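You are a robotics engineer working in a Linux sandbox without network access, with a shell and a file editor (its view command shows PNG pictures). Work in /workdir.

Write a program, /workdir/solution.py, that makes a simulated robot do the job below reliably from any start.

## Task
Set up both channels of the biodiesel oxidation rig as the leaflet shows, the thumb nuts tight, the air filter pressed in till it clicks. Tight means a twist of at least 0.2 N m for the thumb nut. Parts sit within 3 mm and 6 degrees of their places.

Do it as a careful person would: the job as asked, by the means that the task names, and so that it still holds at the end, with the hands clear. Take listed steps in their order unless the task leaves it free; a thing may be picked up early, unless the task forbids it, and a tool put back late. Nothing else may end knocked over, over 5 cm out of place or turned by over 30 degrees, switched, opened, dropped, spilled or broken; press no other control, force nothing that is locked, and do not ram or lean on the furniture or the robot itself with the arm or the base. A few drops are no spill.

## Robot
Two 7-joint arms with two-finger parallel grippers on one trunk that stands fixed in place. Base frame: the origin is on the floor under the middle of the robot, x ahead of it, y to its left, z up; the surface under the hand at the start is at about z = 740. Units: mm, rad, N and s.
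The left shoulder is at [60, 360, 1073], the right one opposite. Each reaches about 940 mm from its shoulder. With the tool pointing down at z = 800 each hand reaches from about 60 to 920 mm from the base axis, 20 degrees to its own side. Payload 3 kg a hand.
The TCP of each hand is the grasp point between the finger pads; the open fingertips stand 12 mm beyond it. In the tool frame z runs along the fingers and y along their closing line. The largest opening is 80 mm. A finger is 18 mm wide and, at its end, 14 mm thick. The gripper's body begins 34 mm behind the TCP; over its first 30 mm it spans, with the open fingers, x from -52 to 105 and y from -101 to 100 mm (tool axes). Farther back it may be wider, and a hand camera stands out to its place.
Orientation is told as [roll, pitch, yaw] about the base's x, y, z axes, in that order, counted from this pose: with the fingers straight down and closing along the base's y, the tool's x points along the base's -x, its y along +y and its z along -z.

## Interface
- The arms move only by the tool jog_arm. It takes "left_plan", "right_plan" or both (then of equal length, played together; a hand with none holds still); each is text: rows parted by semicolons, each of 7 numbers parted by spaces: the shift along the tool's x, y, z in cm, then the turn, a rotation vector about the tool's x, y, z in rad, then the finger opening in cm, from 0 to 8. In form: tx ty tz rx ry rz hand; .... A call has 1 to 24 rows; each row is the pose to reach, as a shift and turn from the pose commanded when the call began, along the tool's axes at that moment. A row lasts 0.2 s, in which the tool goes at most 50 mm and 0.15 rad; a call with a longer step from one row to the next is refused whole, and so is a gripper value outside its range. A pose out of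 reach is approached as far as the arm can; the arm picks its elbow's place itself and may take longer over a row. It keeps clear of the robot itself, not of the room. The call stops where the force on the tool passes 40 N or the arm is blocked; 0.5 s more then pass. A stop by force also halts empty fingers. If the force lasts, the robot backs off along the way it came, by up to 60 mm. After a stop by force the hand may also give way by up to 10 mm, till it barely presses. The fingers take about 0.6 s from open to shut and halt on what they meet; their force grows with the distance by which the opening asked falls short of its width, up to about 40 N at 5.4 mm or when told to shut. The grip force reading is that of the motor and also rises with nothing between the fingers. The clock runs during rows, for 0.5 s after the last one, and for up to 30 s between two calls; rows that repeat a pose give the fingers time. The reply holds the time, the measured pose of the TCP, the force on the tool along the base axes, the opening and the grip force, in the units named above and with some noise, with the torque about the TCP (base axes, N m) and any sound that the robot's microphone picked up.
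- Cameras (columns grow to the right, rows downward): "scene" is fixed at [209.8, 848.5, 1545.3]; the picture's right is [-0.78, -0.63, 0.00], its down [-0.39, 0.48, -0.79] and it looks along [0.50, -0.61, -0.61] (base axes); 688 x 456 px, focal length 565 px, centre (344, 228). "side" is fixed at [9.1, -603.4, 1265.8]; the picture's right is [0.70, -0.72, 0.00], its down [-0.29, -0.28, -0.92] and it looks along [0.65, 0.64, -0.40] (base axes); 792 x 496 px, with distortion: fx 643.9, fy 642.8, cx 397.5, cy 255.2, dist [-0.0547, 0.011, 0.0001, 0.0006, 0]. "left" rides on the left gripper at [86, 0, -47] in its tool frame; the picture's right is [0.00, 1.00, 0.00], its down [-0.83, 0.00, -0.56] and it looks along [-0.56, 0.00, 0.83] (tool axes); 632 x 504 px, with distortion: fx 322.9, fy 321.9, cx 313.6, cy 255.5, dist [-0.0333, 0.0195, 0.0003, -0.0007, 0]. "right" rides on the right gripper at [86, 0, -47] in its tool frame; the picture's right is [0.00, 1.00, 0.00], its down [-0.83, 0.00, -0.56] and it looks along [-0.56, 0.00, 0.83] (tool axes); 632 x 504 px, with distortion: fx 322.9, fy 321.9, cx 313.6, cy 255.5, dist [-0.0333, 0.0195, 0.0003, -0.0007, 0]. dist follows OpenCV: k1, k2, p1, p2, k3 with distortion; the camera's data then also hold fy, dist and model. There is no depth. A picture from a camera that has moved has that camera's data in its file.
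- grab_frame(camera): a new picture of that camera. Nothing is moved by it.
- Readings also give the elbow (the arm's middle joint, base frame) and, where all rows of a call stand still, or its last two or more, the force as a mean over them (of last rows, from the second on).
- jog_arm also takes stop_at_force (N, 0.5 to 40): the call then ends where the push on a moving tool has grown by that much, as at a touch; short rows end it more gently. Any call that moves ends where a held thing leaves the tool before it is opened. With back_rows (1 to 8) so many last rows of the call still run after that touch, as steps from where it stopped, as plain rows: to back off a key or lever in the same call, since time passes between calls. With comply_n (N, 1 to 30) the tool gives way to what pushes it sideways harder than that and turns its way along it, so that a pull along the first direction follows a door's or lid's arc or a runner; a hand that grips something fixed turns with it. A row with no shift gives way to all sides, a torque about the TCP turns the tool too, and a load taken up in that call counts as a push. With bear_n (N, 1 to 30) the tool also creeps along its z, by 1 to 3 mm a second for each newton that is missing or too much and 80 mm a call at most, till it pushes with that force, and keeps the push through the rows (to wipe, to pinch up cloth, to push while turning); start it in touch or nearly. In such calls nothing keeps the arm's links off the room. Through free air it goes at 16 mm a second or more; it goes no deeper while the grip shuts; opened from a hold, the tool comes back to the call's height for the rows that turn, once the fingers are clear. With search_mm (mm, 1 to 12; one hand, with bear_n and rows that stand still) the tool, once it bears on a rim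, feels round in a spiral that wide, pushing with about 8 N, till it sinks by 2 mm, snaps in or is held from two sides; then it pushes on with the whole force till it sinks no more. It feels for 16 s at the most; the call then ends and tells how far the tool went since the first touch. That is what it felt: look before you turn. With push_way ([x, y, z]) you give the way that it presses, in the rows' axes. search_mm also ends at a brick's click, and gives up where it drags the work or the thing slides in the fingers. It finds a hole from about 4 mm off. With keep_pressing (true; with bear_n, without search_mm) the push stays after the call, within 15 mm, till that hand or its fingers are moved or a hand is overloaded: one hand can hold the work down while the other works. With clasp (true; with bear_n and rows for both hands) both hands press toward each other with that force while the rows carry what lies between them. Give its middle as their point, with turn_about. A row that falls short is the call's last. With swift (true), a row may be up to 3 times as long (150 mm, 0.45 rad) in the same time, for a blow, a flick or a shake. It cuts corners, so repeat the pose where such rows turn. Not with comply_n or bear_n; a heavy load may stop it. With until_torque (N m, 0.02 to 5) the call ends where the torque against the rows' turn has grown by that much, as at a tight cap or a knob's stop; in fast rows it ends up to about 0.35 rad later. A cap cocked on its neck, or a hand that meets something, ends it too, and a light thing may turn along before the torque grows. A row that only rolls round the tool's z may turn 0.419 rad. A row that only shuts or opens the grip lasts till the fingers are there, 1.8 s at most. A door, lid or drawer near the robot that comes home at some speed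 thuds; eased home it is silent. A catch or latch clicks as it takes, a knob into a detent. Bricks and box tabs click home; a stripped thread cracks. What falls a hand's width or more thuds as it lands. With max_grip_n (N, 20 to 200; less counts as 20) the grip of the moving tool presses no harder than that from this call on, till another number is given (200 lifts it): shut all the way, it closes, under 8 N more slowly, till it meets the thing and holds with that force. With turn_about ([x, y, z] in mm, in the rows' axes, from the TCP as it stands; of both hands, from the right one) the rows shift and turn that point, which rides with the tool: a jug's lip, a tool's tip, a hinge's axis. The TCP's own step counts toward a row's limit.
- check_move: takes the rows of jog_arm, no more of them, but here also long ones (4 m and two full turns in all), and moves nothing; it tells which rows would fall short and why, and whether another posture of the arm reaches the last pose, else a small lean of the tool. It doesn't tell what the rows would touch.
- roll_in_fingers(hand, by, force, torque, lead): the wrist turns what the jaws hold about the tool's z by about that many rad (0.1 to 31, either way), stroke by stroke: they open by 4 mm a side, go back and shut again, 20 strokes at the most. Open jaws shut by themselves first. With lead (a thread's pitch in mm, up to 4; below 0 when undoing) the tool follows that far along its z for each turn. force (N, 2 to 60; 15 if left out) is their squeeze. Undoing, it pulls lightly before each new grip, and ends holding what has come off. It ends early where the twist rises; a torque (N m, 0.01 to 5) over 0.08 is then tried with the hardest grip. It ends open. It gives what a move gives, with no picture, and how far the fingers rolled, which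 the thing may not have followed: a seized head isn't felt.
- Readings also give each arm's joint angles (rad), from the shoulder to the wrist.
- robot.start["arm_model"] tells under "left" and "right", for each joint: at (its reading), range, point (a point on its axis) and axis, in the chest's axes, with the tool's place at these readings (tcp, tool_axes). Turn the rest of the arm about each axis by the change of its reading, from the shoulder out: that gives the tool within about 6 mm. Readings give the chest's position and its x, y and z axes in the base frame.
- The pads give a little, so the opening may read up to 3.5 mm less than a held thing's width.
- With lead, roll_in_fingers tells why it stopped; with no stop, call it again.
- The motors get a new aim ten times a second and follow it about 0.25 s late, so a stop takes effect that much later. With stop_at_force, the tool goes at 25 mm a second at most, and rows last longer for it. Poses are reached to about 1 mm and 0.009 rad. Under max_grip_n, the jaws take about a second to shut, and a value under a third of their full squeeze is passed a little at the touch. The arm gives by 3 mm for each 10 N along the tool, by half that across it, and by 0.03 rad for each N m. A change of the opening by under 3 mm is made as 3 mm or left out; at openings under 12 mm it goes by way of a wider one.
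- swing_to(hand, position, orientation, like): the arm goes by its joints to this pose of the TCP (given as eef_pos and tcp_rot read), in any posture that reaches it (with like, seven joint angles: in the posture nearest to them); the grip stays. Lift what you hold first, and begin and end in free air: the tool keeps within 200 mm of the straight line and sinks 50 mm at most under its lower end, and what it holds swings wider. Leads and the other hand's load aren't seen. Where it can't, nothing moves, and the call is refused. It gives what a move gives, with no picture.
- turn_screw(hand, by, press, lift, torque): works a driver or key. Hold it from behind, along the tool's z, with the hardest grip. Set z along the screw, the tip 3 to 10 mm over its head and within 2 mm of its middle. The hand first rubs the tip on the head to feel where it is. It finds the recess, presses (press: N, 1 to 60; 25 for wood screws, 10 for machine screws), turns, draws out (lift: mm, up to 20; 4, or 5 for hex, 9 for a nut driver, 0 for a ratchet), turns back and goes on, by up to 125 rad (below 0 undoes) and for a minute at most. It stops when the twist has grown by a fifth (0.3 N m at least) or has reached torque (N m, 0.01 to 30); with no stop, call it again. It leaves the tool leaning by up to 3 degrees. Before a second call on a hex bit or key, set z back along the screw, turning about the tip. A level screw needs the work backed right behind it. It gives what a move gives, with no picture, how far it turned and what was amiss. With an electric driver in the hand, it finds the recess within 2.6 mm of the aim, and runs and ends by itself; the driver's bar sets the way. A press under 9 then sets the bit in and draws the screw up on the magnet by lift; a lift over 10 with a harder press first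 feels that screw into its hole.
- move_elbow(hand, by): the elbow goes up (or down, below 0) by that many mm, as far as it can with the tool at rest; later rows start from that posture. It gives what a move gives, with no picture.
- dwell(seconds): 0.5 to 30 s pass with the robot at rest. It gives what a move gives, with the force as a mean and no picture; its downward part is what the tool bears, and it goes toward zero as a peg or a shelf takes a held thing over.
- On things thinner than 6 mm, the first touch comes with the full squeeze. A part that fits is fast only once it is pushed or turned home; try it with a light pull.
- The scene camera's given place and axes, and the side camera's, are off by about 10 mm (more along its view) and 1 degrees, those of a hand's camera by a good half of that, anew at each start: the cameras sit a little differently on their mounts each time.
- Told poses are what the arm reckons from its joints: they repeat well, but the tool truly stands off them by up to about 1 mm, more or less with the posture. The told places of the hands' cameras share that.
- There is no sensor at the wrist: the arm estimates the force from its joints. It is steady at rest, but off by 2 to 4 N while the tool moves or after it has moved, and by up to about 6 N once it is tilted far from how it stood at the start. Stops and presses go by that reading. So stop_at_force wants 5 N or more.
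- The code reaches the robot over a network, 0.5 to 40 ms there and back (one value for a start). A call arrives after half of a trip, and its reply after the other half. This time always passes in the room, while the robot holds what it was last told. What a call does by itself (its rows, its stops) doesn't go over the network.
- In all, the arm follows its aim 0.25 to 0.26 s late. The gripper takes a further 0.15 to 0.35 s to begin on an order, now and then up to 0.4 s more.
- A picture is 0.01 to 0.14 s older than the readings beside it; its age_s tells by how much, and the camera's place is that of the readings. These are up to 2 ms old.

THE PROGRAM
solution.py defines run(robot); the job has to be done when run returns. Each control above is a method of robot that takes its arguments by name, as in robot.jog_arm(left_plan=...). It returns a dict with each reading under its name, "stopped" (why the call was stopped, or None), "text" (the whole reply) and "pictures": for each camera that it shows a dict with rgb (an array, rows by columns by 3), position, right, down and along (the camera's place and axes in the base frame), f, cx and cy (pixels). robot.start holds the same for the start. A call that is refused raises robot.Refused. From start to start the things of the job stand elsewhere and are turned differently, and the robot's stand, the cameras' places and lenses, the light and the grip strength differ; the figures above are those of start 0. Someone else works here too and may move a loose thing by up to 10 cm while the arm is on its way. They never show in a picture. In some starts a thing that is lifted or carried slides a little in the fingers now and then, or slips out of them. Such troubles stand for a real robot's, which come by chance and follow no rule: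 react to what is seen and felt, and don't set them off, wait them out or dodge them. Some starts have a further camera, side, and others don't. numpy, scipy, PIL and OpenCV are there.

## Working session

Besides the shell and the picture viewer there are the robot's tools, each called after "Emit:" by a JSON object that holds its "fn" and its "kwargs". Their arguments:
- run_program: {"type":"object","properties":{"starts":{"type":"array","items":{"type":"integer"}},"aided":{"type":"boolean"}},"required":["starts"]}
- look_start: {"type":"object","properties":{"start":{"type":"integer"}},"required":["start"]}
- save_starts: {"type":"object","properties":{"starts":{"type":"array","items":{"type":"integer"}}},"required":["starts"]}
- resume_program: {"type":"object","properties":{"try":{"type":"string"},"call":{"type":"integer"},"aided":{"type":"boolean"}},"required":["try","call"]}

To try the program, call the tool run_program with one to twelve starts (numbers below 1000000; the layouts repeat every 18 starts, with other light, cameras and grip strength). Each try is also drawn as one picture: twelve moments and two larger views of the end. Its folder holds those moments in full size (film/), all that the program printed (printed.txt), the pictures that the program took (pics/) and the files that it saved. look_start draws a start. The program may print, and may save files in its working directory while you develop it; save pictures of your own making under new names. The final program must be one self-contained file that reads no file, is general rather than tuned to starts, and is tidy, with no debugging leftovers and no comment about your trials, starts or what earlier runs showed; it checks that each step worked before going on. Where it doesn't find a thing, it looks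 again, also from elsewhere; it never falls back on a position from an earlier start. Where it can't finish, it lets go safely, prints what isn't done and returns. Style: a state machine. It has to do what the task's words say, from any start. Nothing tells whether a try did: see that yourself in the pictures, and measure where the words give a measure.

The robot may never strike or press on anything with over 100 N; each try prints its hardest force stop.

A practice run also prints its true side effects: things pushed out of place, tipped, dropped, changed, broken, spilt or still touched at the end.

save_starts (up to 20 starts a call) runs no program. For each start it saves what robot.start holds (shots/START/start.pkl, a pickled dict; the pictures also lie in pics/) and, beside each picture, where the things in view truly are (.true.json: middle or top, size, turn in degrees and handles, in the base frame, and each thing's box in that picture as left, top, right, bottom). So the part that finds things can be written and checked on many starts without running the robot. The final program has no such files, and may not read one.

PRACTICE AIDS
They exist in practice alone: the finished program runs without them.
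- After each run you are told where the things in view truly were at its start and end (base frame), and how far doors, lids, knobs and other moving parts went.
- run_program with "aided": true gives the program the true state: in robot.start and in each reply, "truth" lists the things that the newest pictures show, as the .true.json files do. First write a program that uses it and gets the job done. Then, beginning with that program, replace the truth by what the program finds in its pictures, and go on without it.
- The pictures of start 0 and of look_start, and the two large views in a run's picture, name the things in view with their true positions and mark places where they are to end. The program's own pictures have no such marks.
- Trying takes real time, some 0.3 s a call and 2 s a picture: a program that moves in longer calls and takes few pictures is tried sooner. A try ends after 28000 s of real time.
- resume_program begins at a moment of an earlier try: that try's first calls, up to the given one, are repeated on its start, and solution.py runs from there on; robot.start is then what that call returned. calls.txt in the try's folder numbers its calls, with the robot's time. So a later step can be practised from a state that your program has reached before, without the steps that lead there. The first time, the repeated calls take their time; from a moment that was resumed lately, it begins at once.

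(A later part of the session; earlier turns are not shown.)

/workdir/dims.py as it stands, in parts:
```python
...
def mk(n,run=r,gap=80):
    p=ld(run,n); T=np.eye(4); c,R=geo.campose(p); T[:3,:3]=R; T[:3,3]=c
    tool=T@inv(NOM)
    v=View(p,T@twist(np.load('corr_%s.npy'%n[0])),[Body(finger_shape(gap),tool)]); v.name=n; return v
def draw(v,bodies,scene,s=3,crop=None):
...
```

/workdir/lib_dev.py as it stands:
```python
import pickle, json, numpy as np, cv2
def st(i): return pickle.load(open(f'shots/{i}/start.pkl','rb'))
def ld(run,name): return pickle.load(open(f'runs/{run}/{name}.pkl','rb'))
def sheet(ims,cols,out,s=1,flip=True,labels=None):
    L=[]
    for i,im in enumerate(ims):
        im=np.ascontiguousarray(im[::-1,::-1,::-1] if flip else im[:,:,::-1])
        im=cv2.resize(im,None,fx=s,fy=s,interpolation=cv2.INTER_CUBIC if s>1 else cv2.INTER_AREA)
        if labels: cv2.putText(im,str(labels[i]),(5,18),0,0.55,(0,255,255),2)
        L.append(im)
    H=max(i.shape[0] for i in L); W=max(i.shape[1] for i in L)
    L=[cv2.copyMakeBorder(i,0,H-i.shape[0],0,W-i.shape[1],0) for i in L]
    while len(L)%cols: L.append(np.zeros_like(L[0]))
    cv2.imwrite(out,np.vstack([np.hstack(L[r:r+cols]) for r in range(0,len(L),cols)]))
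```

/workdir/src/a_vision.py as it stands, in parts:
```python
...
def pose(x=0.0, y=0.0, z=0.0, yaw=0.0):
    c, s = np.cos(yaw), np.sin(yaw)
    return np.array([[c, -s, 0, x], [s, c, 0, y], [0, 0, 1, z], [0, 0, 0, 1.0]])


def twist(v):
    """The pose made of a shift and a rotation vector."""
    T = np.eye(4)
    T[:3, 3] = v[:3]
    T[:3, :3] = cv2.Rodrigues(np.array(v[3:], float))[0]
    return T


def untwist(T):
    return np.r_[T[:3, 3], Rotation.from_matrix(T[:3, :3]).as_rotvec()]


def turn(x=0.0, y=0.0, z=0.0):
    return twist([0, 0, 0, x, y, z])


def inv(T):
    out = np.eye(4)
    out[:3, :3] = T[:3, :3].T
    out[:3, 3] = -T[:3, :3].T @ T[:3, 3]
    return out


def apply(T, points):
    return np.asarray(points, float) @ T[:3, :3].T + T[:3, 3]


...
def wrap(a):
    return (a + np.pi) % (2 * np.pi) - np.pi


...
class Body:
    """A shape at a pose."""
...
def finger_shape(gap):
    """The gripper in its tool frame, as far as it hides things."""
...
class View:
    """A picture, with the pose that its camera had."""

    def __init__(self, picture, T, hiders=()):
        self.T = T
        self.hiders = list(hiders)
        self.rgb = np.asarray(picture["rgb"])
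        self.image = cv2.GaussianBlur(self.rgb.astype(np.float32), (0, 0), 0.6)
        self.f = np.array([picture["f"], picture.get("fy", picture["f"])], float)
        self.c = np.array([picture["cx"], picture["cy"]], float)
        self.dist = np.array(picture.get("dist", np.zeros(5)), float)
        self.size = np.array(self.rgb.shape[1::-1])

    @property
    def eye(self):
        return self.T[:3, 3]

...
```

```bash
cd /workdir && cat > src/d_arm.py <<'E'


# ---------------------------------------------------------------- the arms

DOWN = np.diag([-1.0, 1.0, -1.0, 1.0])
MOUNT = np.array([[0, -0.82684, -0.56244, 85.7], [1, 0, 0, 0.2], [0, -0.56244, 0.82684, -47.3], [0, 0, 0, 1]])
WIDE_OPEN = 80.0
ARM_LENGTH = 719.0


def tool_pose(position, yaw=0.0, pitch=0.0):
    return pose(*position, yaw) @ turn(y=pitch) @ DOWN


def heading(tool):
    return float(np.arctan2(-tool[0, 1], tool[1, 1]))


def raised(T, by):
    return pose(z=by) @ T


def camera_pose(picture):
    T = np.eye(4)
    T[:3, :3] = Rotation.from_matrix(np.array([picture[k] for k in ("right", "down", "along")], float).T).as_matrix()
    T[:3, 3] = picture["position"]
    return T


class Arm:
    """One arm with its camera.

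    The robot's own poses are called told. All others are in the room's frame, which the
    pictures define: frame takes told poses there, and local does so near the newest picture.
    """

    def __init__(self, robot, name):
        start = robot.start
        self.robot, self.name = robot, name
        self.side = 1 if name == "left" else -1
        self.shoulder = np.add(start["arm_model"][name]["point"][0], start["chest position"])
        self.mount, self.frame, self.local = MOUNT.copy(), np.eye(4), np.eye(4)
        self.aim = camera_pose(start["pictures"][name]) @ inv(MOUNT)
        self.bias = np.array(start[name + "_eef_pos"]) - self.aim[:3, 3]
        self.doubt = 0.1
        self.opening = WIDE_OPEN
        self.read(start)

    def read(self, reply):
        self.reply = reply
        self.told = pose(*(np.array(reply[self.name + "_eef_pos"]) - self.bias))
        self.told[:3, :3] = Rotation.from_euler("xyz", reply[self.name + "_tcp_rot"]).as_matrix() @ DOWN[:3, :3]
        self.gap = reply[self.name + "_finger_gap"]
        self.force = np.array(reply[self.name + "_force"])

    @property
    def tool(self):
        return self.local @ self.told

    @property
    def goal(self):
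        return self.local @ self.aim

    def view_of(self, picture):
        told = camera_pose(picture) @ inv(MOUNT)
        view = View(picture, self.frame @ told @ self.mount, Body(finger_shape(self.gap), inv(self.mount)))
        view.told = told
        return view

    def look(self):
        view = self.view_of(self.robot.grab_frame(camera=self.name)["pictures"][self.name])
        self.told = view.told
        return view

    def trust(self, view):
        """Steer by the place that a fit has given to this view."""
        self.local = view.T @ inv(view.told @ self.mount)

    def azimuth(self, point):
        return float(np.arctan2(point[1] - self.shoulder[1], point[0] - self.shoulder[0]))

    def winding(self, tool):
        """The tool's heading, counted on the wrist's own turn."""
        middle = self.azimuth(tool[:3, 3]) - 0.765 * self.side
        return middle + wrap(heading(tool) - middle)

    def spare_reach(self, tool):
        """How many mm the arm has to spare at this pose; below 0 it falls short."""
        middle = self.azimuth(tool[:3, 3]) - 0.765 * self.side
        if abs(self.winding(tool) - middle) > 2.78:
            return -100.0
        to_wrist = tool[:3, 3] - 207 * tool[:3, 2] - self.shoulder
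        along = to_wrist @ tool[:3, 2]
        return ARM_LENGTH - np.hypot(np.sqrt(to_wrist @ to_wrist - along ** 2) - 88, along)

    def way(self, A, B, step=45.0):
        """Poses from A to B, which turn the way round that the wrist can go."""
        yaws = self.winding(A), self.winding(B)
        a, b = (np.r_[T[:3, 3], yaw, untwist(pose(yaw=-yaw) @ T @ DOWN)[3:]] for T, yaw in zip((A, B), yaws))
        n = int(np.ceil(max(np.linalg.norm((b - a)[:3]) / step, np.linalg.norm((b - a)[3:]) / 0.135, 1)))
        return [pose(*v[:4]) @ turn(*v[4:]) @ DOWN for v in np.linspace(a, b, n + 1)[1:]]

    def play(self, poses, **options):
        """Run through the poses. Returns why the robot stopped short, or None."""
        rows = [inv(self.local) @ T for T in poses]
        while rows:
            steps = [untwist(inv(self.aim) @ T) for T in rows[:24]]
            count = next((k for k, s in enumerate(steps) if k and np.linalg.norm(s[3:]) > 2.9), len(steps))
            plan = "; ".join(" ".join("%.5f" % v for v in (*s[:3] / 10, *s[3:], self.opening / 10)) for s in steps[:count])
            self.read(self.robot.jog_arm(**{self.name + "_plan": plan}, **options))
            if self.reply["stopped"] or "bear_n" in options:
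                self.resync()
                return self.reply["stopped"]
            self.aim, rows = rows[count - 1], rows[count:]
        return None

    def resync(self):
        """After a call that chose its own end, the commanded pose is about the measured one."""
        self.aim, self.doubt = self.told.copy(), 1.0

    def settle(self):
        """At rest in free air the measured pose tells what is commanded."""
        error = untwist(inv(self.aim) @ self.told)
        surprising = np.linalg.norm(error[:3]) > 2.5 or np.linalg.norm(error[3:]) > 0.02
        gain = 1.0 if surprising else self.doubt / (self.doubt + 0.3)
        self.aim = self.aim @ twist(gain * error)
        self.doubt = 1.0 if surprising else (1 - gain) * self.doubt + 0.02

    def move(self, *targets, step=45.0, **options):
        """Go through free air to each target in turn."""
        poses = [self.goal]
        for target in targets:
            poses += self.way(poses[-1], target, step) + [target]
        stopped = self.play(poses[1:], **options)
        if not stopped:
            self.settle()
        return stopped

    def grip(self, opening):
        self.opening = float(np.clip(opening, 0, WIDE_OPEN))
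        self.play([self.goal] * 3)
E
python3 - <<'E'
s=open('/workdir/src/a_vision.py').read()
s=s.replace('''    """A picture, with the pose that its camera had."""

    def __init__(self, picture, T, hiders=()):
        self.T = T
        self.hiders = list(hiders)
''','''    """A picture, with the pose that its camera had and the hand as it stood in the camera's frame."""

    def __init__(self, picture, T, hand):
        self.T, self.hand = T, hand
''')
s=s.replace('''        for body, grow in [(b, -0.35) for b in scene if b is not own] + [(b, 0.7) for b in self.hiders] + \\
                ([(own, -0.25)] if own is not None else []):
            if not seen.any():
                break
''','''        hand = Body(self.hand.shape, self.T @ self.hand.T)
        screens = [(hand, 0.7)] + [(b, -0.35) for b in scene if b is not own] + ([(own, -0.25)] if own else [])
        for body, grow in screens:
            if not seen.any():
                break
''')
open('/workdir/src/a_vision.py','w').write(s)
s=open('/workdir/dims.py').read()
s=s.replace("v=View(p,T@twist(np.load('corr_%s.npy'%n[0])),[Body(finger_shape(gap),tool)])","Tc=T@twist(np.load('corr_%s.npy'%n[0])); v=View(p,Tc,Body(finger_shape(gap),inv(Tc)@tool))")
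open('/workdir/dims.py','w').write(s)
E
mkdir -p dev && cat > dev/rec.py <<'E'


# ================================================================ dev recorder
import pickle, time as _time


class Recorder:
    def __init__(self, robot):
        self._r = robot; self.start = robot.start; self.Refused = robot.Refused; self.n = 0; self.t = robot.start.get("time_s", 0)
        self.log = open("log.txt", "w"); self.f = open("replies.pkl", "wb"); self._dump("start", {}, robot.start)

    def _dump(self, name, kw, o):
        o = dict(o); P = {}
        for c, p in o.get("pictures", {}).items():
            if c in ("left", "right"):
                p = dict(p); p["rgb"] = cv2.imencode(".png", np.asarray(p["rgb"]))[1]; P[c] = p
        o["pictures"] = P
        pickle.dump((name, kw, o), self.f); self.f.flush()

    def __getattr__(self, name):
        def call(**kw):
            self.n += 1
            self.log.write("\n#%d %s %s\n" % (self.n, name, {k: (v if not isinstance(v, str) or len(v) < 20 else "%d rows ..%s" % (v.count(";") + 1, v.split(";")[-1])) for k, v in kw.items()}))
            o = getattr(self._r, name)(**kw)
            self.t = o.get("time_s", self.t)
            self.log.write(o.get("text", "") + "\nSTOPPED=%s KEYS=%s\n" % (o.get("stopped"), [k for k in o if not k.startswith(("left_", "right_", "chest")) and k not in ("text", "stopped", "time_s", "pictures")])); self.log.flush()
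            self._dump(name, kw, o)
            return o
        return call
E
cat > dev/survey.py <<'E'


def run(robot):
    t0 = _time.time()
    robot = Recorder(robot)
    arms = [Arm(robot, n) for n in ("left", "right")]
    rig = pose(725, 50, 740)
    arms[1].move(tool_pose((480, -330, 1060)))
    for arm in arms:
        s = arm.side
        spot = apply(rig, (-5, 25 * s, 70))
        az = arm.azimuth(spot)
        for yaw, pitch, dist in ((0, 0, 300), (az - 1.4, 0, 250), (az, -0.45, 240), (az + 1.4, 0, 250)):
            T = tool_pose((0, 0, 0), yaw, pitch); C = T @ MOUNT
            T[:3, 3] = spot - C[:3, 3] - dist * C[:3, 2]
            print(arm.name, T[:3, 3].round(), arm.spare_reach(T), arm.move(T), untwist(inv(T) @ arm.tool).round(3))
            arm.look()
        for p in ((720, 50 + 270 * s, 990), (630, 50 + 280 * s, 980)):
            T = tool_pose(p)
            print(arm.name, T[:3, 3].round(), arm.spare_reach(T), arm.move(T), untwist(inv(T) @ arm.tool).round(3))
            arm.look()
        if s > 0:
            arm.move(tool_pose((480, 400, 1060)))
    print("real", t0, _time.time())
E
cat src/a_vision.py src/b_shapes.py src/d_arm.py dev/rec.py dev/survey.py > solution.py && python3 -c "exec(open('solution.py').read())"
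```

```text
(no output)
```

Emit:
{"fn": "run_program", "kwargs": {"starts": [0,3,4,6,8,9]}}

```text
start 0: the program ran to its end; ended at 35 s after 26 calls; force stops 0; side effects: none; picture: runs/007_start0/film.png
truly, at the start (base frame, mm): heat sleeve middle [668.0, 232.0, 769.0], turned -104.0 degrees; reaction tube middle [775.0, 407.0, 806.0], turned -90.0 degrees; measuring cup middle [609.0, 402.0, 775.0], turned -86.0 degrees; cup cover middle [580.0, 318.0, 752.0], turned -95.0 degrees; tube head middle [568.0, 178.0, 747.0], turned 124.0 degrees; air lance middle [780.0, 300.0, 817.0], turned 0.0 degrees; electrode middle [757.0, -160.0, 788.0], turned -90.0 degrees; vapour bridge middle [807.0, -190.0, 796.0], turned -90.0 degrees; heat sleeve middle [686.0, -180.0, 769.0], turned -109.0 degrees; reaction tube middle [775.0, 347.0, 806.0], turned -90.0 degrees; measuring cup middle [596.0, -307.0, 775.0], turned -93.0 degrees; cup cover middle [591.0, -207.0, 752.0], turned 109.0 degrees; tube head middle [605.0, -97.0, 747.0], turned -49.0 degrees; air lance middle [780.0, 258.0, 817.0], turned 0.0 degrees; electrode middle [757.0, -210.0, 788.0], turned -90.0 degrees; vapour bridge middle [807.0, -290.0, 796.0], turned -90.0 degrees
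truly, at the end (base frame, mm): heat sleeve middle [668.0, 232.0, 769.0], turned -104.0 degrees; reaction tube middle [775.0, 407.0, 806.0], turned -90.0 degrees; measuring cup middle [609.0, 402.0, 775.0], turned -86.0 degrees; cup cover middle [580.0, 318.0, 752.0], turned -95.0 degrees; tube head middle [568.0, 178.0, 747.0], turned 124.0 degrees; air lance middle [780.0, 300.0, 817.0], turned 0.0 degrees; electrode middle [757.0, -160.0, 788.0], turned -90.0 degrees; vapour bridge middle [807.0, -190.0, 796.0], turned -90.0 degrees; heat sleeve middle [686.0, -180.0, 769.0], turned -109.0 degrees; reaction tube middle [775.0, 347.0, 806.0], turned -90.0 degrees; measuring cup middle [596.0, -307.0, 775.0], turned -93.0 degrees; cup cover middle [591.0, -207.0, 752.0], turned 109.0 degrees; tube head middle [605.0, -97.0, 747.0], turned -49.0 degrees; air lance middle [780.0, 258.0, 817.0], turned 0.0 degrees; electrode middle [757.0, -210.0, 788.0], turned -90.0 degrees; vapour bridge middle [807.0, -290.0, 796.0], turned -90.0 degrees
left [ 637.   75. 1011.] 144.75982042245096 None [ 0.331 -0.578  0.284  0.     0.     0.002]
left [733. 128. 969.] 86.97013684353692 None [ 0.445  0.134 -0.258  0.002 -0.002 -0.003]
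left [619. 118. 925.] 279.4128486191956 None [ 0.444  0.18  -0.004 -0.002 -0.     0.   ]
left [690.  29. 969.] 86.57729170725656 None [ 0.384  0.225 -0.358 -0.004 -0.     0.001]
left [720. 320. 990.] 132.51831445817538 None [ 0.063  0.322  0.332  0.     0.004 -0.002]
left [630. 330. 980.] 222.92406579053392 None [ 0.163 -0.078  0.332 -0.    -0.002 -0.002]
right [ 637.   25. 1011.] 96.53132242522429 None [ 0.368  0.051  1.153  0.002  0.002 -0.002]
right [685.  67. 969.] 42.65851583549966 None [-0.208 -0.476  0.111  0.002 -0.005 -0.001]
right [625. -31. 925.] 234.41392081581637 None [-0.553 -0.45  -0.334  0.001 -0.001 -0.003]
right [739. -26. 969.] 42.26516018991413 None [ 0.122  0.451 -0.089  0.002 -0.005 -0.001]
right [ 720. -220.  990.] 119.39449678188055 None [-0.1   -0.749  0.401 -0.002 -0.002  0.002]
right [ 630. -230.  980.] 209.4906155473816 None [ 0.1   -0.349 -0.099  0.    -0.002  0.   ]
real 1798440351.999366 1798440432.243359

start 3: the program ran to its end; ended at 34 s after 26 calls; force stops 0; side effects: none; picture: runs/007_start3/film.png
truly, at the start (base frame, mm): heat sleeve middle [680.0, 238.0, 769.0], turned -102.0 degrees; reaction tube middle [775.0, 407.0, 806.0], turned -90.0 degrees; measuring cup middle [643.0, 427.0, 775.0], turned -82.0 degrees; cup cover middle [585.0, 276.0, 752.0], turned -104.0 degrees; tube head middle [558.0, 165.0, 747.0], turned 98.0 degrees; air lance middle [780.0, 300.0, 817.0], turned 0.0 degrees; electrode middle [757.0, -160.0, 788.0], turned -90.0 degrees; vapour bridge middle [807.0, -190.0, 796.0], turned -90.0 degrees; heat sleeve middle [679.0, -149.0, 769.0], turned -83.0 degrees; reaction tube middle [775.0, 347.0, 806.0], turned -90.0 degrees; measuring cup middle [649.0, -310.0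, 775.0], turned -93.0 degrees; cup cover middle [598.0, -186.0, 752.0], turned 85.0 degrees; tube head middle [606.0, -71.0, 747.0], turned -83.0 degrees; air lance middle [780.0, 258.0, 817.0], turned 0.0 degrees; electrode middle [757.0, -210.0, 788.0], turned -90.0 degrees; vapour bridge middle [807.0, -290.0, 796.0], turned -90.0 degrees
truly, at the end (base frame, mm): heat sleeve middle [680.0, 238.0, 769.0], turned -102.0 degrees; reaction tube middle [775.0, 407.0, 806.0], turned -90.0 degrees; measuring cup middle [643.0, 427.0, 775.0], turned -82.0 degrees; cup cover middle [585.0, 276.0, 752.0], turned -104.0 degrees; tube head middle [558.0, 165.0, 747.0], turned 98.0 degrees; air lance middle [780.0, 300.0, 817.0], turned 0.0 degrees; electrode middle [757.0, -160.0, 788.0], turned -90.0 degrees; vapour bridge middle [807.0, -190.0, 796.0], turned -90.0 degrees; heat sleeve middle [679.0, -149.0, 769.0], turned -83.0 degrees; reaction tube middle [775.0, 347.0, 806.0], turned -90.0 degrees; measuring cup middle [649.0, -310.0, 775.0], turned -93.0 degrees; cup cover middle [598.0, -186.0, 752.0], turned 85.0 degrees; tube head middle [606.0, -71.0, 747.0], turned -83.0 degrees; air lance middle [780.0, 258.0, 817.0], turned 0.0 degrees; electrode middle [757.0, -210.0, 788.0], turned -90.0 degrees; vapour bridge middle [807.0, -290.0, 796.0], turned -90.0 degrees
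left [ 637.   75. 1011.] 144.77750255544197 None [-0.422 -0.061  0.07   0.     0.     0.   ]
left [733. 128. 969.] 86.99278007283885 None [ 0.474  0.188  0.028 -0.002  0.003  0.004]
left [619. 118. 925.] 279.452550050324 None [-0.072 -0.871  0.118  0.001  0.002 -0.001]
left [690.  29. 969.] 86.59994561407291 None [-0.653 -0.228 -0.172  0.002  0.002 -0.005]
left [720. 320. 990.] 132.50309790501035 None [ 0.01   0.039  0.118  0.004 -0.002  0.   ]
left [630. 330. 980.] 222.9062163768238 None [-0.09  -0.261  0.118 -0.003  0.    -0.001]
right [ 637.   25. 1011.] 96.45411240917042 None [0.167 0.533 0.151 0.    0.    0.   ]
right [685.  67. 969.] 42.59356727072259 None [-0.186 -0.058  0.009  0.002  0.002 -0.001]
right [625. -31. 925.] 234.36358488016134 None [-0.391  0.028  0.362  0.003 -0.002 -0.001]
right [739. -26. 969.] 42.20022001088887 None [-0.129  0.896 -0.191  0.002  0.002  0.001]
right [ 720. -220.  990.] 119.35352818505703 None [-0.201 -0.367 -0.201 -0.    -0.002 -0.003]
right [ 630. -230.  980.] 209.44658415815326 None [-0.001 -0.367 -0.201 -0.002 -0.002 -0.003]
real 1798440313.445922 1798440390.8349931

start 4: the program ran to its end; ended at 36 s after 26 calls; force stops 0; side effects: none; picture: runs/007_start4/film.png
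truly, at the start (base frame, mm): heat sleeve middle [691.0, 228.0, 769.0], turned -117.0 degrees; reaction tube middle [775.0, 407.0, 806.0], turned -90.0 degrees; measuring cup middle [629.0, 396.0, 775.0], turned -110.0 degrees; cup cover middle [607.0, 284.0, 752.0], turned -98.0 degrees; tube head middle [564.0, 177.0, 747.0], turned 90.0 degrees; air lance middle [780.0, 300.0, 817.0], turned 0.0 degrees; electrode middle [757.0, -160.0, 788.0], turned -90.0 degrees; vapour bridge middle [807.0, -190.0, 796.0], turned -90.0 degrees; heat sleeve middle [694.0, -170.0, 769.0], turned -64.0 degrees; reaction tube middle [775.0, 347.0, 806.0], turned -90.0 degrees; measuring cup middle [634.0, -326.0, 775.0], turned -76.0 degrees; cup cover middle [590.0, -180.0, 752.0], turned 102.0 degrees; tube head middle [573.0, -52.0, 747.0], turned -58.0 degrees; air lance middle [780.0, 258.0, 817.0], turned 0.0 degrees; electrode middle [757.0, -210.0, 788.0], turned -90.0 degrees; vapour bridge middle [807.0, -290.0, 796.0], turned -90.0 degrees
truly, at the end (base frame, mm): heat sleeve middle [691.0, 228.0, 769.0], turned -117.0 degrees; reaction tube middle [775.0, 407.0, 806.0], turned -90.0 degrees; measuring cup middle [629.0, 396.0, 775.0], turned -110.0 degrees; cup cover middle [607.0, 284.0, 752.0], turned -98.0 degrees; tube head middle [564.0, 177.0, 747.0], turned 90.0 degrees; air lance middle [780.0, 300.0, 817.0], turned 0.0 degrees; electrode middle [757.0, -160.0, 788.0], turned -90.0 degrees; vapour bridge middle [807.0, -190.0, 796.0], turned -90.0 degrees; heat sleeve middle [694.0, -170.0, 769.0], turned -64.0 degrees; reaction tube middle [775.0, 347.0, 806.0], turned -90.0 degrees; measuring cup middle [634.0, -326.0, 775.0], turned -76.0 degrees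; cup cover middle [590.0, -180.0, 752.0], turned 102.0 degrees; tube head middle [573.0, -52.0, 747.0], turned -58.0 degrees; air lance middle [780.0, 258.0, 817.0], turned 0.0 degrees; electrode middle [757.0, -210.0, 788.0], turned -90.0 degrees; vapour bridge middle [807.0, -290.0, 796.0], turned -90.0 degrees
left [ 637.   75. 1011.] 144.91368781346046 None [-0.276  0.09   0.572  0.    -0.002  0.   ]
left [733. 128. 969.] 87.10349943337621 None [ 0.636 -0.193 -0.47   0.002 -0.    -0.002]
left [619. 118. 925.] 279.53173396699543 None [ 0.191  0.472  0.993  0.     0.003 -0.004]
left [690.  29. 969.] 86.71064565945755 None [ 0.073  0.441 -0.37  -0.002 -0.     0.001]
left [720. 320. 990.] 132.55721029829192 None [-0.144 -0.11  -0.08   0.002  0.002 -0.002]
left [630. 330. 980.] 222.96240846035022 None [ 0.756  0.09   0.12   0.002  0.002 -0.004]
right [ 637.   25. 1011.] 96.39268356769617 None [-0.308  0.512 -0.604  0.     0.     0.   ]
right [685.  67. 969.] 42.52480710806867 None [ 0.864 -0.24   0.354  0.004 -0.003  0.001]
right [625. -31. 925.] 234.2627170526814 None [-0.06  -0.06   0.03  -0.003 -0.006  0.004]
right [739. -26. 969.] 42.13144107095218 None [ 0.231  0.002  0.354 -0.002 -0.002  0.001]
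right [ 720. -220.  990.] 119.35428208645408 None [-0.076  0.312  0.244  0.    -0.002  0.002]
right [ 630. -230.  980.] 209.44798448799298 None [-0.176 -0.288  0.044  0.    -0.004  0.   ]
real 1798440313.0891845 1798440397.7133243

start 6: the program ran to its end; ended at 35 s after 26 calls; force stops 0; side effects: none; picture: runs/007_start6/film.png
truly, at the start (base frame, mm): heat sleeve middle [693.0, 241.0, 769.0], turned -76.0 degrees; reaction tube middle [775.0, 407.0, 806.0], turned -90.0 degrees; measuring cup middle [616.0, 426.0, 775.0], turned -99.0 degrees; cup cover middle [613.0, 332.0, 752.0], turned -94.0 degrees; tube head middle [618.0, 229.0, 747.0], turned 76.0 degrees; air lance middle [780.0, 300.0, 817.0], turned 0.0 degrees; electrode middle [757.0, -160.0, 788.0], turned -90.0 degrees; vapour bridge middle [807.0, -190.0, 796.0], turned -90.0 degrees; heat sleeve middle [659.0, -181.0, 769.0], turned -84.0 degrees; reaction tube middle [775.0, 347.0, 806.0], turned -90.0 degrees; measuring cup middle [683.0, -292.0, 775.0], turned -123.0 degrees; cup cover middle [586.0, -248.0, 752.0], turned 88.0 degrees; tube head middle [559.0, -56.0, 747.0], turned -77.0 degrees; air lance middle [780.0, 258.0, 817.0], turned 0.0 degrees; electrode middle [757.0, -210.0, 788.0], turned -90.0 degrees; vapour bridge middle [807.0, -290.0, 796.0], turned -90.0 degrees
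truly, at the end (base frame, mm): heat sleeve middle [693.0, 241.0, 769.0], turned -76.0 degrees; reaction tube middle [775.0, 407.0, 806.0], turned -90.0 degrees; measuring cup middle [616.0, 426.0, 775.0], turned -99.0 degrees; cup cover middle [613.0, 332.0, 752.0], turned -94.0 degrees; tube head middle [618.0, 229.0, 747.0], turned 76.0 degrees; air lance middle [780.0, 300.0, 817.0], turned 0.0 degrees; electrode middle [757.0, -160.0, 788.0], turned -90.0 degrees; vapour bridge middle [807.0, -190.0, 796.0], turned -90.0 degrees; heat sleeve middle [659.0, -181.0, 769.0], turned -84.0 degrees; reaction tube middle [775.0, 347.0, 806.0], turned -90.0 degrees; measuring cup middle [683.0, -292.0, 775.0], turned -123.0 degrees; cup cover middle [586.0, -248.0, 752.0], turned 88.0 degrees; tube head middle [559.0, -56.0, 747.0], turned -77.0 degrees; air lance middle [780.0, 258.0, 817.0], turned 0.0 degrees; electrode middle [757.0, -210.0, 788.0], turned -90.0 degrees; vapour bridge middle [807.0, -290.0, 796.0], turned -90.0 degrees
left [ 637.   75. 1011.] 144.82038811491077 None [0.612 0.62  0.831 0.    0.002 0.   ]
left [733. 128. 969.] 87.03178096064539 None [ 0.595 -0.074  0.089  0.004  0.     0.002]
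left [619. 118. 925.] 279.49219950918683 None [ 0.147 -0.166  0.302  0.002  0.001 -0.001]
left [690.  29. 969.] 86.63894701144136 None [-0.564 -0.12   0.889  0.     0.    -0.003]
left [720. 320. 990.] 132.50901779644425 None [ 0.344  0.02  -0.421 -0.    -0.002 -0.002]
left [630. 330. 980.] 222.9113398570026 None [-0.156  0.42  -0.521 -0.    -0.003 -0.004]
right [ 637.   25. 1011.] 96.4001545182532 None [-0.163  0.134 -0.004  0.     0.     0.   ]
right [685.  67. 969.] 42.54390580797212 None [ 0.524  0.193  0.154  0.     0.002 -0.001]
right [625. -31. 925.] 234.31320266503496 None [-0.782 -0.233 -0.732  0.005 -0.006 -0.001]
right [739. -26. 969.] 42.15055804276574 None [-0.027  0.054  0.454 -0.001 -0.002 -0.002]
right [ 720. -220.  990.] 119.3332339255146 None [ 0.269  0.034  0.544 -0.005  0.004  0.002]
right [ 630. -230.  980.] 209.4249206593733 None [ 0.469 -0.266  0.044 -0.005  0.002  0.   ]
real 1798440308.5093102 1798440391.4024563

start 8: the program ran to its end; ended at 34 s after 26 calls; force stops 0; side effects: none; picture: runs/007_start8/film.png
truly, at the start (base frame, mm): heat sleeve middle [662.0, 283.0, 769.0], turned -84.0 degrees; reaction tube middle [775.0, 407.0, 806.0], turned -90.0 degrees; measuring cup middle [573.0, 399.0, 775.0], turned -94.0 degrees; cup cover middle [573.0, 296.0, 752.0], turned -97.0 degrees; tube head middle [591.0, 185.0, 747.0], turned 107.0 degrees; air lance middle [780.0, 300.0, 817.0], turned 0.0 degrees; electrode middle [757.0, -160.0, 788.0], turned -90.0 degrees; vapour bridge middle [807.0, -190.0, 796.0], turned -90.0 degrees; heat sleeve middle [667.0, -194.0, 769.0], turned -105.0 degrees; reaction tube middle [775.0, 347.0, 806.0], turned -90.0 degrees; measuring cup middle [663.0, -295.0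, 775.0], turned -63.0 degrees; cup cover middle [584.0, -197.0, 752.0], turned 106.0 degrees; tube head middle [554.0, -49.0, 747.0], turned -91.0 degrees; air lance middle [780.0, 258.0, 817.0], turned 0.0 degrees; electrode middle [757.0, -210.0, 788.0], turned -90.0 degrees; vapour bridge middle [807.0, -290.0, 796.0], turned -90.0 degrees
truly, at the end (base frame, mm): heat sleeve middle [662.0, 283.0, 769.0], turned -84.0 degrees; reaction tube middle [775.0, 407.0, 806.0], turned -90.0 degrees; measuring cup middle [573.0, 399.0, 775.0], turned -94.0 degrees; cup cover middle [573.0, 296.0, 752.0], turned -97.0 degrees; tube head middle [591.0, 185.0, 747.0], turned 107.0 degrees; air lance middle [780.0, 300.0, 817.0], turned 0.0 degrees; electrode middle [757.0, -160.0, 788.0], turned -90.0 degrees; vapour bridge middle [807.0, -190.0, 796.0], turned -90.0 degrees; heat sleeve middle [667.0, -194.0, 769.0], turned -105.0 degrees; reaction tube middle [775.0, 347.0, 806.0], turned -90.0 degrees; measuring cup middle [663.0, -295.0, 775.0], turned -63.0 degrees; cup cover middle [584.0, -197.0, 752.0], turned 106.0 degrees; tube head middle [554.0, -49.0, 747.0], turned -91.0 degrees; air lance middle [780.0, 258.0, 817.0], turned 0.0 degrees; electrode middle [757.0, -210.0, 788.0], turned -90.0 degrees; vapour bridge middle [807.0, -290.0, 796.0], turned -90.0 degrees
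left [ 637.   75. 1011.] 144.69075985742325 None [-0.005 -0.303  0.5    0.     0.002  0.   ]
left [733. 128. 969.] 86.90247918136731 None [ 0.141 -0.157  0.158  0.003  0.003 -0.003]
left [619. 118. 925.] 279.36074779471727 None [ 0.263  0.087  0.324  0.001 -0.002  0.002]
left [690.  29. 969.] 86.50964354322446 None [-0.088  0.381  0.458 -0.002  0.007 -0.003]
left [720. 320. 990.] 132.40554165802632 None [ 0.227  0.597 -0.552  0.004 -0.003  0.   ]
left [630. 330. 980.] 222.8090320918949 None [-0.273 -0.003 -0.852 -0.005  0.    -0.002]
right [ 637.   25. 1011.] 96.37319209580255 None [ 0.227  0.449 -0.223  0.     0.     0.   ]
right [685.  67. 969.] 42.50841776862785 None [ 0.722 -0.029 -0.265  0.003  0.002  0.001]
right [625. -31. 925.] 234.27719964151208 None [-0.037  0.231 -0.113 -0.002 -0.002 -0.004]
right [739. -26. 969.] 42.1150696423673 None [ 0.173  0.321  0.035 -0.002 -0.003  0.001]
right [ 720. -220.  990.] 119.25781901380697 None [-0.041 -0.051  0.125 -0.004 -0.002 -0.003]
right [ 630. -230.  980.] 209.35155892201362 None [ 0.159  0.249 -0.075 -0.004 -0.002 -0.002]
real 1798440313.6592355 1798440394.821296

start 9: the program ran to its end; ended at 34 s after 26 calls; force stops 0; side effects: none; picture: runs/007_start9/film.png
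truly, at the start (base frame, mm): heat sleeve middle [665.0, 265.0, 769.0], turned -107.0 degrees; reaction tube middle [775.0, 407.0, 806.0], turned -90.0 degrees; measuring cup middle [639.0, 414.0, 775.0], turned -73.0 degrees; cup cover middle [574.0, 309.0, 752.0], turned -84.0 degrees; tube head middle [589.0, 204.0, 747.0], turned 88.0 degrees; air lance middle [780.0, 300.0, 817.0], turned 0.0 degrees; electrode middle [757.0, -160.0, 788.0], turned -90.0 degrees; vapour bridge middle [807.0, -190.0, 796.0], turned -90.0 degrees; heat sleeve middle [681.0, -177.0, 769.0], turned -94.0 degrees; reaction tube middle [775.0, 347.0, 806.0], turned -90.0 degrees; measuring cup middle [675.0, -298.0, 775.0], turned -93.0 degrees; cup cover middle [589.0, -236.0, 752.0], turned 127.0 degrees; tube head middle [571.0, -122.0, 747.0], turned -109.0 degrees; air lance middle [780.0, 258.0, 817.0], turned 0.0 degrees; electrode middle [757.0, -210.0, 788.0], turned -90.0 degrees; vapour bridge middle [807.0, -290.0, 796.0], turned -90.0 degrees
truly, at the end (base frame, mm): heat sleeve middle [665.0, 265.0, 769.0], turned -107.0 degrees; reaction tube middle [775.0, 407.0, 806.0], turned -90.0 degrees; measuring cup middle [639.0, 414.0, 775.0], turned -73.0 degrees; cup cover middle [574.0, 309.0, 752.0], turned -84.0 degrees; tube head middle [589.0, 204.0, 747.0], turned 88.0 degrees; air lance middle [780.0, 300.0, 817.0], turned 0.0 degrees; electrode middle [757.0, -160.0, 788.0], turned -90.0 degrees; vapour bridge middle [807.0, -190.0, 796.0], turned -90.0 degrees; heat sleeve middle [681.0, -177.0, 769.0], turned -94.0 degrees; reaction tube middle [775.0, 347.0, 806.0], turned -90.0 degrees; measuring cup middle [675.0, -298.0, 775.0], turned -93.0 degrees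; cup cover middle [589.0, -236.0, 752.0], turned 127.0 degrees; tube head middle [571.0, -122.0, 747.0], turned -109.0 degrees; air lance middle [780.0, 258.0, 817.0], turned 0.0 degrees; electrode middle [757.0, -210.0, 788.0], turned -90.0 degrees; vapour bridge middle [807.0, -290.0, 796.0], turned -90.0 degrees
left [ 637.   75. 1011.] 144.80272016364847 None [ 0.254 -0.219  0.727 -0.002 -0.     0.002]
left [733. 128. 969.] 87.00915035100456 None [ 0.283 -0.358  0.285  0.002  0.     0.   ]
left [619. 118. 925.] 279.45250979639974 None [-0.334  0.385 -0.358 -0.004 -0.     0.001]
left [690.  29. 969.] 86.61630572308115 None [ 0.482  0.673  0.585  0.    -0.002  0.002]
left [720. 320. 990.] 132.5242492932722 None [-0.014  0.281  0.675  0.002 -0.002  0.002]
left [630. 330. 980.] 222.929206514273 None [ 0.086  0.081 -0.125  0.002 -0.002  0.   ]
right [ 637.   25. 1011.] 96.47737249457839 None [0.43  0.546 0.684 0.    0.    0.002]
right [685.  67. 969.] 42.608862981228526 None [ 0.452  0.135 -0.058 -0.002  0.004  0.001]
right [625. -31. 925.] 234.36354837122786 None [-0.844 -0.065 -0.603  0.004 -0.    -0.001]
right [739. -26. 969.] 42.215506831525204 None [ 0.023  0.166  0.442 -0.003 -0.002 -0.002]
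right [ 720. -220.  990.] 119.37421573108679 None [ 0.362 -0.354  0.232 -0.005 -0.002 -0.   ]
right [ 630. -230.  980.] 209.4689669940662 None [-0.438 -0.154  0.132 -0.002  0.002 -0.002]
real 1798440360.7941546 1798440436.0464528
```

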